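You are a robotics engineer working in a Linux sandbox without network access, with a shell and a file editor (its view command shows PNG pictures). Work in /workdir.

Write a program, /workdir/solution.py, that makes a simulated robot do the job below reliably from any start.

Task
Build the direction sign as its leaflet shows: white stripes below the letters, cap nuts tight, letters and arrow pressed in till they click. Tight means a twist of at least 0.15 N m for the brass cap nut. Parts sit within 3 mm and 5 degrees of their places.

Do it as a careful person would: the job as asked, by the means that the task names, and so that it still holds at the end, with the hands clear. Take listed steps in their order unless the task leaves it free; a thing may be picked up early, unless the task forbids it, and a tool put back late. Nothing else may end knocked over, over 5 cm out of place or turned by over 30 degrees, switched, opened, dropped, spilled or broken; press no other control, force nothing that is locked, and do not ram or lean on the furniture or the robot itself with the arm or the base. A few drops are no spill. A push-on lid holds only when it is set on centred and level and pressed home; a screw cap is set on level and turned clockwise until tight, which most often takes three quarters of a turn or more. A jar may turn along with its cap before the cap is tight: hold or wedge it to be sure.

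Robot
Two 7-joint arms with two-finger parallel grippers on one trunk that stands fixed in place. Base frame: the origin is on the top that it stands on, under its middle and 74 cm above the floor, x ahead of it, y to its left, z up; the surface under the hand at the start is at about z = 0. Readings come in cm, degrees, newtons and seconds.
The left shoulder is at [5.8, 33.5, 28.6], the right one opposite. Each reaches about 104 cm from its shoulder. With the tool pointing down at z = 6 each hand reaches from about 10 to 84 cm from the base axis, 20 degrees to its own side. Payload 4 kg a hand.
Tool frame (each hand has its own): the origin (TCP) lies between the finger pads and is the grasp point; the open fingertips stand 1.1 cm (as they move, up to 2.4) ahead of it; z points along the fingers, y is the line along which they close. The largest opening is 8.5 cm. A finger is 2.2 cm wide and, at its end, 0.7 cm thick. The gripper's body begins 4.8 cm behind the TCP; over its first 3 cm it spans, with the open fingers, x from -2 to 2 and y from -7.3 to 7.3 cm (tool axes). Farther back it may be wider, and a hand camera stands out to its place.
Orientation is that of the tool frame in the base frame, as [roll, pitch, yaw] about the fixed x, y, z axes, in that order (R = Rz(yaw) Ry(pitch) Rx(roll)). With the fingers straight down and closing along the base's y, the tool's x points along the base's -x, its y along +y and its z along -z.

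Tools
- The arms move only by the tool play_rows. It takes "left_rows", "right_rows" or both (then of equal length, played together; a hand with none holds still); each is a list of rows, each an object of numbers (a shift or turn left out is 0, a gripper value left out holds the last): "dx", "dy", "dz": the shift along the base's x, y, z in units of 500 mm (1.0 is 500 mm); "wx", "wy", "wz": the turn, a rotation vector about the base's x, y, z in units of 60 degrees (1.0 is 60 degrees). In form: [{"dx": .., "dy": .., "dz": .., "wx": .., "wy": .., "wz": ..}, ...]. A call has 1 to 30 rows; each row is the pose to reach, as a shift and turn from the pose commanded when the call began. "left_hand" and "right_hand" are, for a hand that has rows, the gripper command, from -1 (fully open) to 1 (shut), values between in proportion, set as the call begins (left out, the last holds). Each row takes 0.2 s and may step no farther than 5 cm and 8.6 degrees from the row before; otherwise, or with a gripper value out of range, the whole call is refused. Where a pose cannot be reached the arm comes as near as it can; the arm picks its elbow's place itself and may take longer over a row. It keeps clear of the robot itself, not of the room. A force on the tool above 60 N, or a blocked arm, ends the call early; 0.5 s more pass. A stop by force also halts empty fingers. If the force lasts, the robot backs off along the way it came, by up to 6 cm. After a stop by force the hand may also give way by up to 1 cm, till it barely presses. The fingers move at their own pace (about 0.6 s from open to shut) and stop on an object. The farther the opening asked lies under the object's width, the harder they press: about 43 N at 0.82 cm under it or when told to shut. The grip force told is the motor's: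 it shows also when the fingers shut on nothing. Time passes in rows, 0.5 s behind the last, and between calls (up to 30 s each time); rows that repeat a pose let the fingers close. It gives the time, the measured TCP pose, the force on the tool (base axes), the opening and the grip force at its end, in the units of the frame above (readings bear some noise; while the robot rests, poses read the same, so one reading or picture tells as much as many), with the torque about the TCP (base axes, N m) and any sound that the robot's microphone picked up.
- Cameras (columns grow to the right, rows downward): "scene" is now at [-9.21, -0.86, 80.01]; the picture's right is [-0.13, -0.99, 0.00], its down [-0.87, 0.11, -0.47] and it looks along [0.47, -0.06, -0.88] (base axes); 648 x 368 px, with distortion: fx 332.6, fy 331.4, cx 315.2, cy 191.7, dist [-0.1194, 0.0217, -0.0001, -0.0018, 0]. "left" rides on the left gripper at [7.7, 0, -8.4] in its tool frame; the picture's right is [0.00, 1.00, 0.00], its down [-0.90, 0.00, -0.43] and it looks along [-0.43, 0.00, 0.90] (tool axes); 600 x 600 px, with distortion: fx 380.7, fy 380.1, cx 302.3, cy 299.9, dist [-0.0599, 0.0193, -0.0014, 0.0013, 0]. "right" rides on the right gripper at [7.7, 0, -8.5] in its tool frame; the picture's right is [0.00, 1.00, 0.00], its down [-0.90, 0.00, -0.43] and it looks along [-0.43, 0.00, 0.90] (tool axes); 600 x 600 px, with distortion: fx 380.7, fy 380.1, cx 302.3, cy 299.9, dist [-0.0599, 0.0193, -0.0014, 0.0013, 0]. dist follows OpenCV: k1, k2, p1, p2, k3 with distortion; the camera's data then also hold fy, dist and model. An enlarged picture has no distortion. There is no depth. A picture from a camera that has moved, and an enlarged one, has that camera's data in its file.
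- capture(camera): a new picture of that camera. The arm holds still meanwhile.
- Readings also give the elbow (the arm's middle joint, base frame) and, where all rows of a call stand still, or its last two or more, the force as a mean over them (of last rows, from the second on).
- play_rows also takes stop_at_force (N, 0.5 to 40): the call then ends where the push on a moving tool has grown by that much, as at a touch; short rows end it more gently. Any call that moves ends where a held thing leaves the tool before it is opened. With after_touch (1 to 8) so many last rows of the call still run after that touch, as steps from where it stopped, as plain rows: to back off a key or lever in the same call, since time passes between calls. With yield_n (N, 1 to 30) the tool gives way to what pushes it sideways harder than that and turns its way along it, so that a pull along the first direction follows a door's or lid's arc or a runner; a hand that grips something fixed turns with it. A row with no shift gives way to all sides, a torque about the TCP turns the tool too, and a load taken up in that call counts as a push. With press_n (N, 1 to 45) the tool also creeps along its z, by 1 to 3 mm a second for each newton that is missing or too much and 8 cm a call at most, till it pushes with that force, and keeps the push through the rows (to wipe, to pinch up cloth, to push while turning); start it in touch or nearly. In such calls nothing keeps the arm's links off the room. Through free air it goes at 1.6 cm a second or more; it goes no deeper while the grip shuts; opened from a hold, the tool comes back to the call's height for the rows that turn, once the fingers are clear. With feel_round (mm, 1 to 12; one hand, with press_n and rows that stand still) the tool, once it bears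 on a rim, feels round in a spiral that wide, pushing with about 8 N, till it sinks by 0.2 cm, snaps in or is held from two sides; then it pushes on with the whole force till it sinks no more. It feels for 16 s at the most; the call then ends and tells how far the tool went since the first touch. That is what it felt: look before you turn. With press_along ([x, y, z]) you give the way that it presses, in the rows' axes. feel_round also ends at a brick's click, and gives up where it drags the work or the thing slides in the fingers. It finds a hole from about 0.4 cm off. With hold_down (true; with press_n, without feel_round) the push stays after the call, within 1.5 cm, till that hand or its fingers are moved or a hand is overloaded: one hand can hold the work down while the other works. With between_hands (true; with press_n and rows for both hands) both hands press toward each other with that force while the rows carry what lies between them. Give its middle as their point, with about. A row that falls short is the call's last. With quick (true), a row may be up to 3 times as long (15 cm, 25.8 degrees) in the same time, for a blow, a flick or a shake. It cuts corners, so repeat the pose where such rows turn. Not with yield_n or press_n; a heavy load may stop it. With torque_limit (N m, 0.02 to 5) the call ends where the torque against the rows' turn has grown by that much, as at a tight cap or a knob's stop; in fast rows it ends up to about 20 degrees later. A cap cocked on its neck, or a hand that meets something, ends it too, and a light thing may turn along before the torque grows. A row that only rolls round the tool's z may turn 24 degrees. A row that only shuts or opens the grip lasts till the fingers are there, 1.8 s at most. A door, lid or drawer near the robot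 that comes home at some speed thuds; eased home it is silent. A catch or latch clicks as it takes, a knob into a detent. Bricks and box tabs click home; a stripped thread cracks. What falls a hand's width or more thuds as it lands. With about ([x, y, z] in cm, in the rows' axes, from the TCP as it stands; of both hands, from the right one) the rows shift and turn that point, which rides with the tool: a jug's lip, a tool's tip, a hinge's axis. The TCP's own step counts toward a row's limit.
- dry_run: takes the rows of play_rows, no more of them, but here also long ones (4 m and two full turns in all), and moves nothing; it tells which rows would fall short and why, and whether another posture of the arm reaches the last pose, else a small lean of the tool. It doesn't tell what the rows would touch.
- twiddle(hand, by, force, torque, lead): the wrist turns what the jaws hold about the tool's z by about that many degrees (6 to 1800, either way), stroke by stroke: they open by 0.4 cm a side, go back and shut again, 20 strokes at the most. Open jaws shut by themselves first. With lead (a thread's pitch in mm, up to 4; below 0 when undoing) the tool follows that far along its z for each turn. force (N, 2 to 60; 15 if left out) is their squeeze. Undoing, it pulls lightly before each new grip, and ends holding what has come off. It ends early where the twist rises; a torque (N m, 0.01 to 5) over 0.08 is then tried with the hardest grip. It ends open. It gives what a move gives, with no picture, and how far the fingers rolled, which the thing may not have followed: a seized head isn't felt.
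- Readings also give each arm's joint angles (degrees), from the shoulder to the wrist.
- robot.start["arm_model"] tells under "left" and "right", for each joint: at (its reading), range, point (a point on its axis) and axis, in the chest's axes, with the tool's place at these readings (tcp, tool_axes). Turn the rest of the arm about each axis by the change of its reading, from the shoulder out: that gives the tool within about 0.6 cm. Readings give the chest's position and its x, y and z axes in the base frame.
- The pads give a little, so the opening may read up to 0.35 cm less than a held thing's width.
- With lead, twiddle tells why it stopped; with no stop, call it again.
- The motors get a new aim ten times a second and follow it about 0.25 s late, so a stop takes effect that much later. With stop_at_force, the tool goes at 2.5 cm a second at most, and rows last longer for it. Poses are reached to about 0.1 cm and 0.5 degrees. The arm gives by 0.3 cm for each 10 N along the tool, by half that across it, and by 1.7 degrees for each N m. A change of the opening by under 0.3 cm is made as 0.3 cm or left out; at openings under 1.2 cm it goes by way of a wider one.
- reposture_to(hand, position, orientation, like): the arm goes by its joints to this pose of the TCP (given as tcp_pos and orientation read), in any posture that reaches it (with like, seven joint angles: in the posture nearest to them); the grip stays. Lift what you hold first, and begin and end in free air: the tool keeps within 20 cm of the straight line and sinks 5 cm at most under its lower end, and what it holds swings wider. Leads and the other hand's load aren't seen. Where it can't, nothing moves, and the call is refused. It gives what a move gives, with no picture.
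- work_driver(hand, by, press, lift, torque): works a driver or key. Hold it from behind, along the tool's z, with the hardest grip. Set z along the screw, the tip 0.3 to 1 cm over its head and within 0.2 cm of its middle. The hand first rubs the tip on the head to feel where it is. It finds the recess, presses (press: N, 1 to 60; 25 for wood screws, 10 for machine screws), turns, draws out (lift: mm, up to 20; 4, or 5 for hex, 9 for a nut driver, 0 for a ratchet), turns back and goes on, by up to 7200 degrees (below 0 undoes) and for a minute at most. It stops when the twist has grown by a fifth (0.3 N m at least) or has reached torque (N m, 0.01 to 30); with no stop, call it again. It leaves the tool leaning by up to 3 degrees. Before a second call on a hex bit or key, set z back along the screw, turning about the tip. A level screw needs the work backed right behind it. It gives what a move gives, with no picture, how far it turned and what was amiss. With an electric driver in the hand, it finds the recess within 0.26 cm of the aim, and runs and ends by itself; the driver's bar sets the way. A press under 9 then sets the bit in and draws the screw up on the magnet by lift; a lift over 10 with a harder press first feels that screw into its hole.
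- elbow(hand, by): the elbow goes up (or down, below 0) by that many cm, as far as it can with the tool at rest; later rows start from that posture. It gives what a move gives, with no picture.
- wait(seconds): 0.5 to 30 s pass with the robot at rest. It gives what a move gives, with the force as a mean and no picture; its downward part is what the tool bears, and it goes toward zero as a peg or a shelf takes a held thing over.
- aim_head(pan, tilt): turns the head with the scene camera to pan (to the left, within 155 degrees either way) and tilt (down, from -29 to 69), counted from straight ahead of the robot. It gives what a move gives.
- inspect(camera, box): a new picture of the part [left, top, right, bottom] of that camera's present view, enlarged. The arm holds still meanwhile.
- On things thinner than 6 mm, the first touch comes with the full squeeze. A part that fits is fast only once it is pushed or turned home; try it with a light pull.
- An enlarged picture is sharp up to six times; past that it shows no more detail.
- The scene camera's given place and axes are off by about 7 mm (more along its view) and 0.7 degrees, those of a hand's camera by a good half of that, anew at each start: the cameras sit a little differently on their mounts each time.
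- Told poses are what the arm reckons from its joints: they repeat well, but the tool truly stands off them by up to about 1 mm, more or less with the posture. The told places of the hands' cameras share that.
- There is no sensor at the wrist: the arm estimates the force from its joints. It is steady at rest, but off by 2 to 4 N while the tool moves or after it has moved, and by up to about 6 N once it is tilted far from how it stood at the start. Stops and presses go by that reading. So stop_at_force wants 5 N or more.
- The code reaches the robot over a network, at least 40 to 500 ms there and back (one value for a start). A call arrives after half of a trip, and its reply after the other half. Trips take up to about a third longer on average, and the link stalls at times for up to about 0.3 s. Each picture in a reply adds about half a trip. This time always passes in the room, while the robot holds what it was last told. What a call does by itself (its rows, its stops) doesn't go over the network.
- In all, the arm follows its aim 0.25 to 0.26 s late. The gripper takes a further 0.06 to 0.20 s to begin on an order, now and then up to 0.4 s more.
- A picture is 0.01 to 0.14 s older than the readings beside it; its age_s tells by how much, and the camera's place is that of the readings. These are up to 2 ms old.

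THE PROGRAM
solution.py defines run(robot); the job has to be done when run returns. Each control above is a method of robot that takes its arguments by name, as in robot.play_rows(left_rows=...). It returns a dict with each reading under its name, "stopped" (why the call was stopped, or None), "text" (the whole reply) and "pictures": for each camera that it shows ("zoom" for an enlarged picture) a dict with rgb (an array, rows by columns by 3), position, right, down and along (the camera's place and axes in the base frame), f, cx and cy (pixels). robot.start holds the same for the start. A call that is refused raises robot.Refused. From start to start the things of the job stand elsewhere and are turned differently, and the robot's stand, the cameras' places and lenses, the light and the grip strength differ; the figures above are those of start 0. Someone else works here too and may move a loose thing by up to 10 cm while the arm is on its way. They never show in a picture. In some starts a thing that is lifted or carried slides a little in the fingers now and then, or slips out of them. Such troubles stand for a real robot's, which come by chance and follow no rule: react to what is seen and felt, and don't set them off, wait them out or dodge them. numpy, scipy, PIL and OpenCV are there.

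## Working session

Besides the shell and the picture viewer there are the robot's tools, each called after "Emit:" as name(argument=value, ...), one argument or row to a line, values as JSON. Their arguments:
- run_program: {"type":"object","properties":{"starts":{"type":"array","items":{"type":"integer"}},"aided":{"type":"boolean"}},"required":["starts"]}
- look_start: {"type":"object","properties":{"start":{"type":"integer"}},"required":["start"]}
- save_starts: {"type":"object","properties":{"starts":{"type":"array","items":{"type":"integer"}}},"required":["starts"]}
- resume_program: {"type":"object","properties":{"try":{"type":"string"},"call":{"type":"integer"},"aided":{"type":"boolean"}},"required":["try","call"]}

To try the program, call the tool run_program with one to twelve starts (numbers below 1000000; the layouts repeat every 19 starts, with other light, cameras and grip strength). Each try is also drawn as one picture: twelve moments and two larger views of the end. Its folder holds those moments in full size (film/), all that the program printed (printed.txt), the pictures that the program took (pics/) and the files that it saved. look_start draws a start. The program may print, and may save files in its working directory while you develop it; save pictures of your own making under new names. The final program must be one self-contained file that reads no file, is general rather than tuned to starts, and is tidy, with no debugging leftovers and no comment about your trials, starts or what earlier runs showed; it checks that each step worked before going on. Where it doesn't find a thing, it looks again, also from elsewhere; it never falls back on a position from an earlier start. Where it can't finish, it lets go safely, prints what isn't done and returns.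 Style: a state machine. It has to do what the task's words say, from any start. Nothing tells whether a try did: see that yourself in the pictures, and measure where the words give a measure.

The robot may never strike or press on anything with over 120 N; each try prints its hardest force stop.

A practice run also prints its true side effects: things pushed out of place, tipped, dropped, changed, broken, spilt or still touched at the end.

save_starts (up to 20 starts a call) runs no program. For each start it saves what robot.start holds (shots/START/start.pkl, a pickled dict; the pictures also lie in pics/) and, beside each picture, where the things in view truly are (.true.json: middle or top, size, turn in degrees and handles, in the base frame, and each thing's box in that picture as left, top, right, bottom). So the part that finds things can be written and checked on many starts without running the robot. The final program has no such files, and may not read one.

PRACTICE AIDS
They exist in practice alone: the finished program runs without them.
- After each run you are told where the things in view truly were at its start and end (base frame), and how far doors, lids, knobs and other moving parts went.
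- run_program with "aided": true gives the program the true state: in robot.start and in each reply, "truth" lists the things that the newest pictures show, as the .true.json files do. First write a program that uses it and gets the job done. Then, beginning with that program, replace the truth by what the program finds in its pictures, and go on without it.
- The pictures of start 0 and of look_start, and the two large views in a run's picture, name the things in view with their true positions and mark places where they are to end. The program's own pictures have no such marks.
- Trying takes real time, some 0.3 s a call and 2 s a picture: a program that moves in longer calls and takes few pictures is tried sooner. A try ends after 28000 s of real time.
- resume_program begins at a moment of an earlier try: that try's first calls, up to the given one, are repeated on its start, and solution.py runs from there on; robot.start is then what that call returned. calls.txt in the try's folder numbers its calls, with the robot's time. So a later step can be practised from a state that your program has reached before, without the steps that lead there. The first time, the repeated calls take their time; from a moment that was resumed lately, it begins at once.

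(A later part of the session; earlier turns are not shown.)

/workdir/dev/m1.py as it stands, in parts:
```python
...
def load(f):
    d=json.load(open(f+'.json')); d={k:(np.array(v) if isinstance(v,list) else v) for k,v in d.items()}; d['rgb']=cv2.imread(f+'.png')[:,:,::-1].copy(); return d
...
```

```bash
cd /workdir; grep -v '^  [a-z\[]' runs/018_start0/log.txt | cut -c1-400 | head -40; cat > dev/rep.py <<'E'
import sys,pickle
name=sys.argv[1]; a,b=int(sys.argv[2]),int(sys.argv[3])
with open(f'/workdir/runs/{name}/replies.pkl','rb') as f:
    while True:
        try: c,n,k,r=pickle.load(f)
        except EOFError: break
        if a<=c<=b:
            h='left' if ('left_rows' in k or k.get('hand')=='left' or k.get('camera')=='left') else 'right'
            kk={x:(len(y) if x.endswith('rows') else y) for x,y in k.items()}
            if 'clock' in r and h+'_tcp_pos' in r: print(c,n,kk,r['clock'],r[h+'_tcp_pos'],r[h+'_orientation'],'F',r[h+'_force'],'w',r[h+'_gripper_width'],r[h+'_joint angles'] if len(sys.argv)>4 else '',[ (t['name'][-8:],t.get('centre')) for t in r.get('truth',[]) if len(sys.argv)>4 and sys.argv[4] in t['name']])
            else: print(c,n,kk)
E
python3 dev/rep.py 018_start0 556 570 "letter i"
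```

```text
[552 0s] == aim I right cpu 2
[556 1141s] in hand I [-0.106  0.086 -0.128  0.148  0.217  0.037] 0.95 opening 4.21
[557 1141s] plate [33.125 -9.173 -0.026] -91.19 [-0.056 -0.029  0.056 -0.042 -0.12   0.243] 0.83
[559 1144s] in hand I [ 0.023 -0.    -0.001  0.14  -0.343  0.006] 0.95 opening 4.21
[560 1144s] plate [33.133 -9.167 -0.029] -91.14 [-0.006  0.008 -0.003  0.003  0.054  0.044] 0.82
[560 1144s] seat green [-0.037  0.005 -0.002 -0.001 -0.007  0.028] 0.93
[560 1144s] == insert I right cpu 4
[561 1147s] over the seat [-0.014 -0.023  0.005 -0.198 -0.308  0.26 ] [-0.5  0.1  1.1]
[562 1149s] inserted I height 0.407 False [-1.8 -1.6  0.7] [ 0.019  0.016 -0.019  0.219 -0.009 -0.023]
[562 1149s] == release I right cpu 4
[564 1152s] == press I right cpu 4
[565 1152s] seated I [ 0.014 -0.003  0.136  0.19  -0.032  0.115] 0.93 [33.163 -9.159 -0.028] -91.23
[567 1157s] touch 0.118 None [-1.3  2.1  5.1]
[568 1160s]    > play_rows ['heard: snap']
[568 1160s] pressed -0.022 [-8.4 -2.8 44.2] clock: 1160.2
[569 1161s] Traceback (most recent call last):
  File "solution.py", line 2187, in DEBUG_RUN
    job.run(getattr(job, DEBUG_RESUME[2] if len(DEBUG_RESUME) > 2 else name))
    ~~~~~~~^^^^^^^^^^^^^^^^^^^^^^^^^^^^^^^^^^^^^^^^^^^^^^^^^^^^^^^^^^^^^^^^^^
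  File "solution.py", line 1882, in run
    state = state()
  File "solution.py", line 2097, in press
    body.move(hand, shift(z=HOVER) @ tool, opening=5)
    ~~~~~~~~~^^^^^^^^^^^^^^^^^^^^^^^^^^^^^^^^^^^^^^^^
  File "solution.py", line 528, in move
    raise Trouble(f"the {hand} hand fell short of its pose: {stopped or 'out of reach'}")
<run_path>.Trouble: the right hand fell short of its pose: out of reach

556 inspect {'camera': 'right', 'box': [189, 254, 417, 482]}
557 capture {'camera': 'right'}
558 play_rows {'right_rows': 2} 1144.3 [37.56, -13.38, 8.74] [-180.0, 45.2, -91.1] F [1.7, -1.2, 0.9] w 4.21 [-8.4, 38.7, -5.3, 132.2, -76.7, 43.2, -13.7] [('letter i', [37.6, -11.4, 6.5])]
559 inspect {'camera': 'right', 'box': [191, 249, 420, 478]}
560 capture {'camera': 'right'}
561 play_rows {'right_rows': 2} 1147.0 [37.65, -13.32, 7.17] [-180.0, 45.2, -91.2] F [-0.5, 0.1, 1.1] w 4.21 [-8.5, 41.5, -5.6, 132.2, -79.4, 42.2, -9.9] [('letter i', [37.7, -11.3, 5.0])]
562 play_rows {'right_rows': 5, 'stop_at_force': 10} 1148.7 [37.61, -13.36, 6.37] [-179.3, 44.9, -90.8] F [-1.8, -1.6, 0.7] w 4.21 [-8.6, 42.8, -5.9, 132.6, -81.9, 41.3, -6.7] [('letter i', [37.7, -11.4, 4.2])]
563 play_rows {'right_rows': 2, 'right_hand': -0.1737089201877935} 1150.2 [37.62, -13.32, 6.39] [-179.4, 44.7, -90.8] F [-1.3, 0.1, 0.7] w 5.07 [-8.4, 42.7, -5.9, 132.6, -81.8, 41.2, -7.1] [('letter i', [37.6, -11.4, 3.9])]
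564 play_rows {'right_rows': 3} 1151.6 [37.64, -16.12, 9.23] [-179.3, 44.7, -90.9] F [0.9, 0.0, -0.4] w 5.07 [-11.4, 37.3, -2.9, 132.0, -71.7, 45.4, -14.7] [('letter i', [37.6, -11.4, 3.9])]
565 inspect {'camera': 'right', 'box': [186, 177, 431, 421]}
566 play_rows {'right_rows': 7, 'right_hand': 1.0} 1154.8 [37.64, -11.43, 9.19] [179.9, 0.1, -91.2] F [0.5, 0.9, 2.0] w 0.0 [62.8, 32.5, 40.4, 117.0, -31.7, 41.7, -93.5] [('letter i', [37.6, -11.4, 3.9])]
567 play_rows {'right_rows': 7, 'stop_at_force': 8} 1157.0 [37.62, -11.32, 7.3] [179.9, 0.3, -91.2] F [-1.3, 2.1, 5.1] w 0.0 [60.9, 34.5, 38.0, 118.0, -34.4, 38.8, -91.2] [('letter i', [37.7, -11.4, 3.9])]
568 play_rows {'right_rows': 12, 'press_n': 45} 1160.2 [37.6, -11.31, 7.16] [179.8, 0.4, -91.3] F [-8.4, -2.8, 44.2] w 0.0 [60.7, 34.7, 37.7, 118.1, -34.7, 38.5, -91.1] [('letter i', [37.6, -11.4, 3.8])]
569 play_rows {'right_rows': 2, 'right_hand': -0.1737089201877935} 1161.3 [37.59, -11.49, 9.47] [-179.9, -0.3, -90.9] F [0.6, 1.9, 0.9] w 4.97 [63.4, 32.2, 40.8, 116.9, -30.8, 42.0, -94.3] [('letter i', [37.6, -11.4, 3.8])]
```

```bash
cd /workdir; grep -hE "seated|in hand|refined|\] seat |\] plate|inserted|gripped" runs/010_start0/log.txt runs/011_start0/log.txt runs/016_start0/log.txt runs/017_start0/log.txt | cut -c1-150 | head -120
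```

```text
[55 126s] refined barrel [13.075  1.276  0.927] [ 0.01 -0.01  0.02 -0.12 -0.04  0.  ] [0.79 0.94]
[60 133s] gripped 1.87 43.5 [1.2 2.4 1.7] [-0.004  0.037 -0.022 -0.007  0.184  0.   ]
[64 137s] plate [33.268 -9.115 -0.074] -90.57 [ 0.01  -0.168 -0.074  0.252 -0.001 -0.109] 0.73
[65 137s] in hand barrel [ 0.004  0.053  0.028 -0.207  0.866  0.02 ] 0.96 opening 1.87
[67 140s] in hand barrel [-0.047  0.012 -0.     0.017 -0.16   0.02 ] 0.97 opening 1.87
[68 140s] plate [33.248 -9.104 -0.09 ] -90.64 [-0.011 -0.02  -0.016  0.056 -0.026 -0.076] 0.8
[73 149s] inserted barrel height 0.176 None [0.4 0.1 5.8] [ 0.014 -0.036  0.     0.041  0.187 -0.127]
[76 153s] seated barrel [ 0.071  0.005  0.276  0.161  0.644 -0.033] 0.99
[82 174s] refined barrel [47.438 -1.01   0.876] [ 0.04 -0.   -0.03  0.07 -0.39  0.  ] [0.71 0.92]
[88 182s] gripped 1.87 42.3 [ 0.5  0.8 -2.5] [ 0.002  0.03  -0.072  0.014  0.455 -0.201]
[91 185s] plate [33.233 -9.138 -0.146] -90.65 [ 0.035 -0.015 -0.056 -0.28   0.102 -0.006] 0.76
[92 185s] in hand barrel [-0.013 -0.039  0.019  0.265  1.144 -0.014] 0.93 opening 1.87
[94 188s] in hand barrel [ 0.006  0.029  0.006  0.023 -0.    -0.   ] 0.98 opening 1.87
[95 188s] plate [33.243 -9.122 -0.124] -90.67 [-0.016  0.01   0.022 -0.112  0.035 -0.025] 0.75
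[100 197s] inserted barrel height 0.171 None [-2.5  0.   1.7] [ 0.006 -0.008  0.    -0.054 -0.271 -0.115]
[103 200s] seated barrel [ 0.022 -0.032  0.302 -0.021  0.404  0.065] 1.0
[110 219s] refined barrel [47.135 -6.998  0.984] [ 0.01 -0.05  0.08 -0.46  0.   -0.  ] [0.68 0.96]
[114 225s] gripped 1.85 42.7 [1.3 1.9 0.4] [ 0.02  -0.034 -0.074  0.251 -0.029  0.199]
[118 230s] plate [33.23  -9.213 -0.1  ] -89.74 [ 0.091 -0.012  0.024  0.469  0.059  0.931] 0.56
[119 230s] in hand barrel [ 0.08   0.018 -0.073 -0.036  0.599 -0.   ] 0.98 opening 1.85
[121 232s] in hand barrel [-0.049  0.017  0.002 -0.017  0.06  -0.   ] 0.97 opening 1.85
[122 232s] plate [33.22  -9.214 -0.077] -89.85 [ 0.001 -0.01   0.024  0.027 -0.081 -0.104] 0.7
[127 242s] inserted barrel height 0.182 None [-0.7  1.7  5.3] [ 0.056  0.026  0.001 -0.032 -0.277  0.024]
[130 244s] seated barrel [ 0.029 -0.094  0.224 -0.323  0.792  0.056] 0.97
[136 253s] refined barrel [ 21.559 -16.486   0.893] [ 0.03 -0.01 -0.01 -0.13 -0.16 -0.  ] [0.7 0.9]
[140 259s] gripped 1.87 42.8 [ 1.3 -1.9 -1.1] [ 0.005  0.061  0.005  0.114 -0.16  -0.401]
[143 262s] plate [33.288 -9.143 -0.154] -90.26 [-0.071  0.067 -0.078  0.071 -0.174 -0.412] 0.78
[144 262s] in hand barrel [ 0.066 -0.062  0.105  0.021  0.538 -0.036] 0.98 opening 1.87
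[146 264s] in hand barrel [ 0.024 -0.013 -0.065 -0.072  0.048 -0.027] 0.96 opening 1.87
[147 264s] plate [33.268 -9.153 -0.205] -90.08 [ 0.01  -0.02  -0.051 -0.225 -0.188  0.18 ] 0.81
[152 274s] inserted barrel height 0.187 None [-0.7  0.1  2.5] [ 0.048  0.023  0.001 -0.089  0.124  0.233]
[155 277s] seated barrel [ 0.026 -0.029  0.361  0.356  0.516 -0.074] 0.98
[163 292s] refined green [ 37.1   -37.966   1.917] [-0.06 -0.06  0.14 -0.23 -0.13 -0.06] [0.63 0.68]
[166 298s] gripped 5.8 42.5 [0.  1.3 1.6] [ 0.035 -0.022 -0.014  0.013  0.48   0.38 ]
[170 304s] plate [33.197 -8.941 -0.206] -90.52 [-0.212 -0.071  0.    -0.     0.    -0.44 ] 0.99
[171 304s] in hand green [-0.026 -0.091 -0.045 -0.196  0.516  0.492] 0.75 opening 5.8
[173 306s] in hand green [-0.022  0.037  0.052 -0.171 -0.144  0.034] 0.73 opening 5.8
[174 306s] plate [33.253 -9.046 -0.129] -90.52 [ 0.104  0.057  0.077 -0.11   0.045  0.002] 0.44
[179 314s] inserted green height 0.154 None [ 0.7 -0.1  4.6] [-0.04  -0.013 -0.    -0.121  0.006 -0.048]
[182 317s] seated green [-0.002 -0.009  0.176 -0.343 -0.174 -0.144] 0.7
[188 327s] refined blue [ 37.151 -46.967   1.923] [-0.04 -0.03  0.11  0.02 -0.19  0.01] [0.69 0.7 ]
[194 335s] gripped 5.8 43.2 [-0.1  1.4 -0.5] [ 0.023 -0.007  0.013  0.295  0.161 -0.028]
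[198 341s] plate [33.253 -9.046 -0.129] -90.52 [0. 0. 0. 0. 0. 0.] 0.0
[198 342s] in hand blue [-0.025 -0.075  0.001 -0.315  0.145 -0.07 ] 0.76 opening 5.8
[199 342s] plate [33.246 -9.014 -0.019] -90.84 [-0.031 -0.006  0.11  -0.03  -0.098 -0.323] 0.8
[201 344s] in hand blue [-0.023  0.012  0.071 -0.172 -0.005  0.019] 0.76 opening 5.8
[202 344s] plate [33.186 -9.032  0.107] -90.88 [ 0.019 -0.059  0.126 -0.563 -0.084 -0.034] 0.7
[207 352s] inserted blue height 0.021 None [-0.2 -2.9 -1.5] [ 0.062 -0.029  0.001  0.253  0.254  0.074]
[210 355s] seated blue [ 0.071  0.057 -0.056  0.982  0.185 -0.029] 0.79
[217 379s] refined nut [ 48.156 -14.029   0.641] [-0.01  0.01  0.05  0.14  0.05  0.  ] [0.92 0.97]
[223 386s] gripped 2.21 42.8 [-2.2 -3.4 -0.3] [ 0.015 -0.01   0.006  0.222  0.437  0.299]
[226 390s] in hand nut [-0.021  0.052  0.087 -0.116 -0.266 -0.005] 0.97 opening 2.21
[227 390s] plate [33.269 -9.12   0.032] -90.41 [ 0.086  0.084 -0.075  0.522  0.06   0.471] 0.68
[229 392s] in hand nut [-0.073 -0.018  0.046 -0.02  -0.039 -0.003] 0.98 opening 2.21
[230 392s] plate [33.275 -9.12   0.017] -90.39 [ 0.001  0.006 -0.014  0.007 -0.03   0.017] 0.71
[230 392s] seat stud [ 0.043 -0.017 -0.     0.     0.001  0.002] 0.77
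[235 400s] inserted nut height 0.649 stopped in row 6 (left hand): the force on the tool changed by as much as was asked; the commanded pose now lies 
[238 403s] in hand nut [-0.033 -0.002 -0.081 -0.232  0.651 -0.002] 0.96 opening 2.21
[239 403s] plate [33.195 -9.242  0.015] -90.63 [ 0.122 -0.08  -0.002 -0.053  0.29  -0.24 ] 0.69
[241 405s] in hand nut [-0.049  0.017 -0.079 -0.328  0.026 -0.005] 0.96 opening 2.21
[242 405s] plate [33.205 -9.213 -0.   ] -90.6 [-0.03   0.01  -0.016  0.045  0.054  0.029] 0.71
[242 405s] seat stud [-0.03 -0.   -0.    0.    0.    0.  ] 0.76
[247 412s] inserted nut height 0.75 stopped in row 4 (left hand): the force on the tool changed by as much as was asked; the commanded pose now lies o
[250 415s] in hand nut [-0.003 -0.033  0.119  0.012  0.507 -0.   ] 0.97 opening 2.16
[251 415s] plate [33.209 -9.262  0.026] -90.64 [ 0.05   0.004  0.026 -0.112 -0.173 -0.041] 0.71
[253 417s] in hand nut [-0.028  0.054 -0.041 -0.041  0.057 -0.01 ] 0.97 opening 2.16
[254 417s] plate [33.221 -9.233 -0.002] -90.58 [-0.03   0.011 -0.028  0.067  0.1    0.057] 0.72
[254 417s] seat stud [-0.016 -0.01  -0.     0.    -0.     0.001] 0.76
[259 424s] inserted nut height 0.707 stopped in row 6 (left hand): the force on the tool changed by as much as was asked; the commanded pose now lies 
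[216 376s] refined nut [ 48.055 -14.022   0.601] [ 0.   -0.    0.01 -0.05 -0.38 -0.  ] [0.92 0.98]
[219 381s] gripped 2.21 43.1 [-0.6  1.6  1. ] [-0.044  0.037  0.014  0.051 -0.215  0.099]
[222 384s] in hand nut [ 0.062 -0.07   0.045  0.091 -0.375 -0.003] 0.98 opening 2.21
[223 384s] plate [33.222 -9.054  0.008] -90.73 [ 0.022  0.036 -0.099  0.319  0.086  0.143] 0.7
[225 387s] in hand nut [-0.004 -0.011 -0.007 -0.01  -0.079 -0.008] 0.98 opening 2.21
[226 387s] plate [33.225 -9.051  0.008] -90.7 [-0.004  0.003 -0.     0.034 -0.012  0.029] 0.71
[226 387s] seat stud [ 0.036 -0.017 -0.     0.     0.     0.   ] 0.74
[228 391s] inserted nut height 0.586 True [-0.6 -0.4  1.6] [-0.034 -0.03   0.    -0.15  -0.041 -0.216]
[268 494s] seated nut [ 0.026  0.071  0.005 -0.316 -0.047 -0.027] 0.93 [33.019 -9.011  0.008] -90.68
[279 516s] seated nut [-0.014  0.065 -0.054 -0.122 -0.075  0.001] 0.99 [33.046 -9.045  0.007] -90.75
[290 538s] seated nut [-0.017  0.066 -0.069 -0.135 -0.101 -0.002] 0.98 [33.032 -9.03   0.007] -90.82
[293 541s] seated nut [-0.008  0.055 -0.058 -0.115 -0.033 -0.   ] 0.96 [33.088 -9.024  0.006] -90.96
[298 553s] refined nut [ 40.23  -32.297   0.584] [-0.01 -0.05 -0.   -0.74  0.33 -0.  ] [0.76 0.97]
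[301 558s] gripped 2.21 42.6 [0.  0.1 1. ] [ 0.033 -0.027  0.029 -0.053 -0.078  0.098]
[305 564s] in hand nut [ 0.22   0.057 -0.258 -0.069  2.273  0.003] 0.92 opening 2.21
[306 564s] plate [33.084 -9.038 -0.067] -91.32 [ 0.014 -0.004 -0.073 -0.22   0.249 -0.361] 0.65
[308 566s] in hand nut [ 0.026  0.01  -0.035  0.016  0.025  0.003] 0.92 opening 2.21
[309 566s] plate [33.084 -9.048 -0.065] -91.37 [ 0.01   0.     0.002 -0.115 -0.058 -0.045] 0.63
[309 566s] seat stud [ 0.03  -0.022  0.     0.     0.     0.001] 0.64
[315 576s] inserted nut height 0.475 False [ 2.  -1.3  7.6] [-0.197  0.034  0.007  0.231  0.399  0.197]
[355 681s] seated nut [ 0.007 -0.036  0.106  0.059  0.052 -0.009] 0.97 [33.098 -9.068 -0.065] -91.47
[366 703s] seated nut [ 0.005 -0.037  0.107  0.068  0.018  0.012] 0.97 [33.09  -9.059 -0.064] -91.54
[369 706s] seated nut [ 0.009 -0.039  0.112  0.079  0.023  0.025] 0.94 [33.084 -9.061 -0.063] -91.53
[375 724s] refined nut [ 20.491 -27.507   0.573] [ 0.    0.03 -0.02  0.29  0.4  -0.  ] [0.78 0.91]
[378 730s] gripped 2.16 42.9 [ 0.3 -0.6 -0.1] [ 0.02   0.007 -0.003 -0.121 -0.019  0.1  ]
[381 733s] in hand nut [ 0.055  0.066  0.095 -0.149 -0.13  -0.002] 0.97 opening 2.16
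[382 733s] plate [33.182 -9.141  0.049] -91.16 [0.078 0.099 0.112 0.628 0.246 0.372] 0.62
[384 736s] in hand nut [ 0.002  0.005 -0.001 -0.049  0.016 -0.004] 0.97 opening 2.16
[385 736s] plate [33.181 -9.114  0.036] -91.23 [-0.027 -0.002 -0.013 -0.111  0.045 -0.07 ] 0.63
[385 736s] seat stud [ 0.038 -0.012 -0.     0.     0.     0.   ] 0.8
[388 742s] inserted nut height 0.69 True [ 0.2 -0.3 -0.2] [ 0.02   0.016  0.     0.298  0.134 -0.093]
[428 852s] seated nut [-0.018 -0.009  0.018  0.026 -0.032  0.   ] 0.98 [33.215 -9.147  0.036] -91.19
[439 873s] seated nut [-0.023 -0.01   0.016  0.011  0.023 -0.007] 0.98 [33.244 -9.165  0.036] -91.17
[442 876s] seated nut [-0.02  -0.008  0.01   0.014  0.003 -0.004] 0.95 [33.229 -9.17   0.037] -91.18
[450 906s] refined nut [ 30.114 -56.869   0.729] [ 0.01  0.02  0.14 -0.   -0.16 -0.  ] [0.92 0.15]
[457 919s] refined nut [ 24.305 -55.237   0.571] [ 0.01 -0.02 -0.03 -0.29  0.05  0.  ] [0.86 0.88]
[460 924s] gripped 2.16 43.2 [ 0.6 -0.2  1.3] [-0.001  0.03  -0.015  0.115 -0.173  0.1  ]
[464 930s] in hand nut [-0.03   0.078  0.026 -0.047  1.446 -0.003] 0.97 opening 2.16
[465 930s] plate [33.086 -9.111 -0.052] -91.47 [-0.056 -0.145 -0.088  0.083 -0.119 -0.291] 0.64
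[467 933s] in hand nut [ 0.045  0.012 -0.06   0.046 -0.038 -0.008] 0.98 opening 2.16
[468 933s] plate [33.083 -9.124 -0.078] -91.49 [ 0.013 -0.003 -0.026 -0.102  0.063 -0.02 ] 0.58
[468 933s] seat stud [ 0.031 -0.016  0.     0.     0.     0.   ] 0.76
[470 937s] inserted nut height 0.651 True [-0.2  0.7  1.8] [ 0.014  0.095 -0.    -0.246 -0.107 -0.199]
[510 1043s] seated nut [ 0.015 -0.001  0.032 -0.001  0.005 -0.031] 0.98 [33.117 -9.241 -0.08 ] -91.4
[521 1064s] seated nut [ 0.007  0.007  0.019 -0.001  0.042 -0.005] 0.99 [33.162 -9.221 -0.081] -91.42
[524 1068s] seated nut [ 0.003  0.006  0.002  0.015  0.042 -0.003] 0.97 [33.152 -9.23  -0.082] -91.43
[530 1084s] refined I [49.143 36.766  0.515] [-0.23  0.01  0.01 -0.22 -0.13 -3.82] [0.86 0.99]
[533 1089s] gripped 1.2 42.7 [ 0.9 -1.5  0.4] [ 0.015 -0.014 -0.04  -0.05   0.039 -0.151]
[537 1097s] in hand I [-0.047  0.195  0.064 -0.004 -0.03  -0.714] 0.88 opening 1.2
[548 1128s] refined I [47.921 -0.159  0.448] [ 0.19  0.01  0.    0.02 -1.85  0.08] [0.89 0.95]
[551 1133s] gripped 4.21 42.4 [-0.6  0.5  1. ] [-0.007 -0.008 -0.046  0.15   0.166  0.044]
```

```bash
cd /workdir/dev && python3 - <<'E'
import pickle
with open('/workdir/runs/018_start0/replies.pkl','rb') as f:
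    while True:
        try: c,n,k,r=pickle.load(f)
        except EOFError: break
        if c==568: print([x for x in r if not x.startswith(('left','right'))], r['stopped'], r.get('heard'))
E
cat plan1.py | head -50; ls ../shots | head -40
```

```text
['stopped', 'text', 'clock', 'chest position', 'chest axes', 'head pan, tilt', 'heard', 'truth', 'pictures'] None snap
from t import *
import sys
def world(path):
    W=pickle.load(open(path,'rb'))
    b=Body(FakeRobot(W['start'])); b.reading=W['reading']; be=Bench(); e=Eyes(b,be)
    e.set_board(W['board']); b.room.leaflet=W['leaflet']; be.plate=Part('plate',W['plate']); be.loose=[Part(k,f) for k,f in W['loose']]
    for k,c in W['cams'].items(): b.cameras[k].correction=c
    return b,be,e
def seat(kind,n=0):
    if kind=='barrel': return shift(*STUDS[n],PLATE_TOP)
    if kind=='nut': return shift(*STUDS[n],SLAT_LEVEL+SLAT_THICKNESS)
    if kind in ROW_ACROSS: return shift(0,ROW_ACROSS[kind],SLAT_LEVEL)
    return seat(LETTERS[kind][0])@shift(LETTERS[kind][1],0,SLAT_THICKNESS)
def go(b,be):
    order=[('barrel',n) for n in range(4)]+[('green',0),('blue',0)]+[('nut',n) for n in range(4)]+[(k,0) for k in 'I E X T W C arrow'.split()]
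    for kind,n in order:
        ps=be.of_kind(kind)
        if not ps: print(kind,'missing'); continue
        p=ps[0]
        for k in range(3):
            t=time.time()
            try: tr,final=Planner(b,be,p).plan([be.plate.frame@seat(kind,n)],kind=='nut',0.55*(kind=='I'))
            except Trouble as ex: print(kind,p.middle.round(1),'TROUBLE',ex); break
            g=tr.grasp
            print(f"{kind:7s}{p.middle.round(1)} {tr.hand:5s} final={final} cost {tr.cost:.1f} w{g.width} ang {g.angle} off {g.offset} depth {g.depth} q {g.quality:.2f} tilt {angle_between((tr.start@g.tool)[:3,2],-UP):.0f}/{angle_between((tr.goal@g.tool)[:3,2],-UP):.0f} goal {tr.goal[:3,3].round(1)} {time.time()-t:.1f}s")
            if final: break
            p.frame=tr.goal
        be.loose.remove(p); be.built.append(Part(kind,seat(kind,n)))
if __name__=='__main__':
    for s in (0,15): 
        b,be,e=world(f'../runs/009_start{s}/W.pkl'); print('start',s,fmt(be.plate.frame)); go(b,be)
0
1
10
11
12
13
14
15
16
17
18
2
3
4
5
6
7
8
9
```

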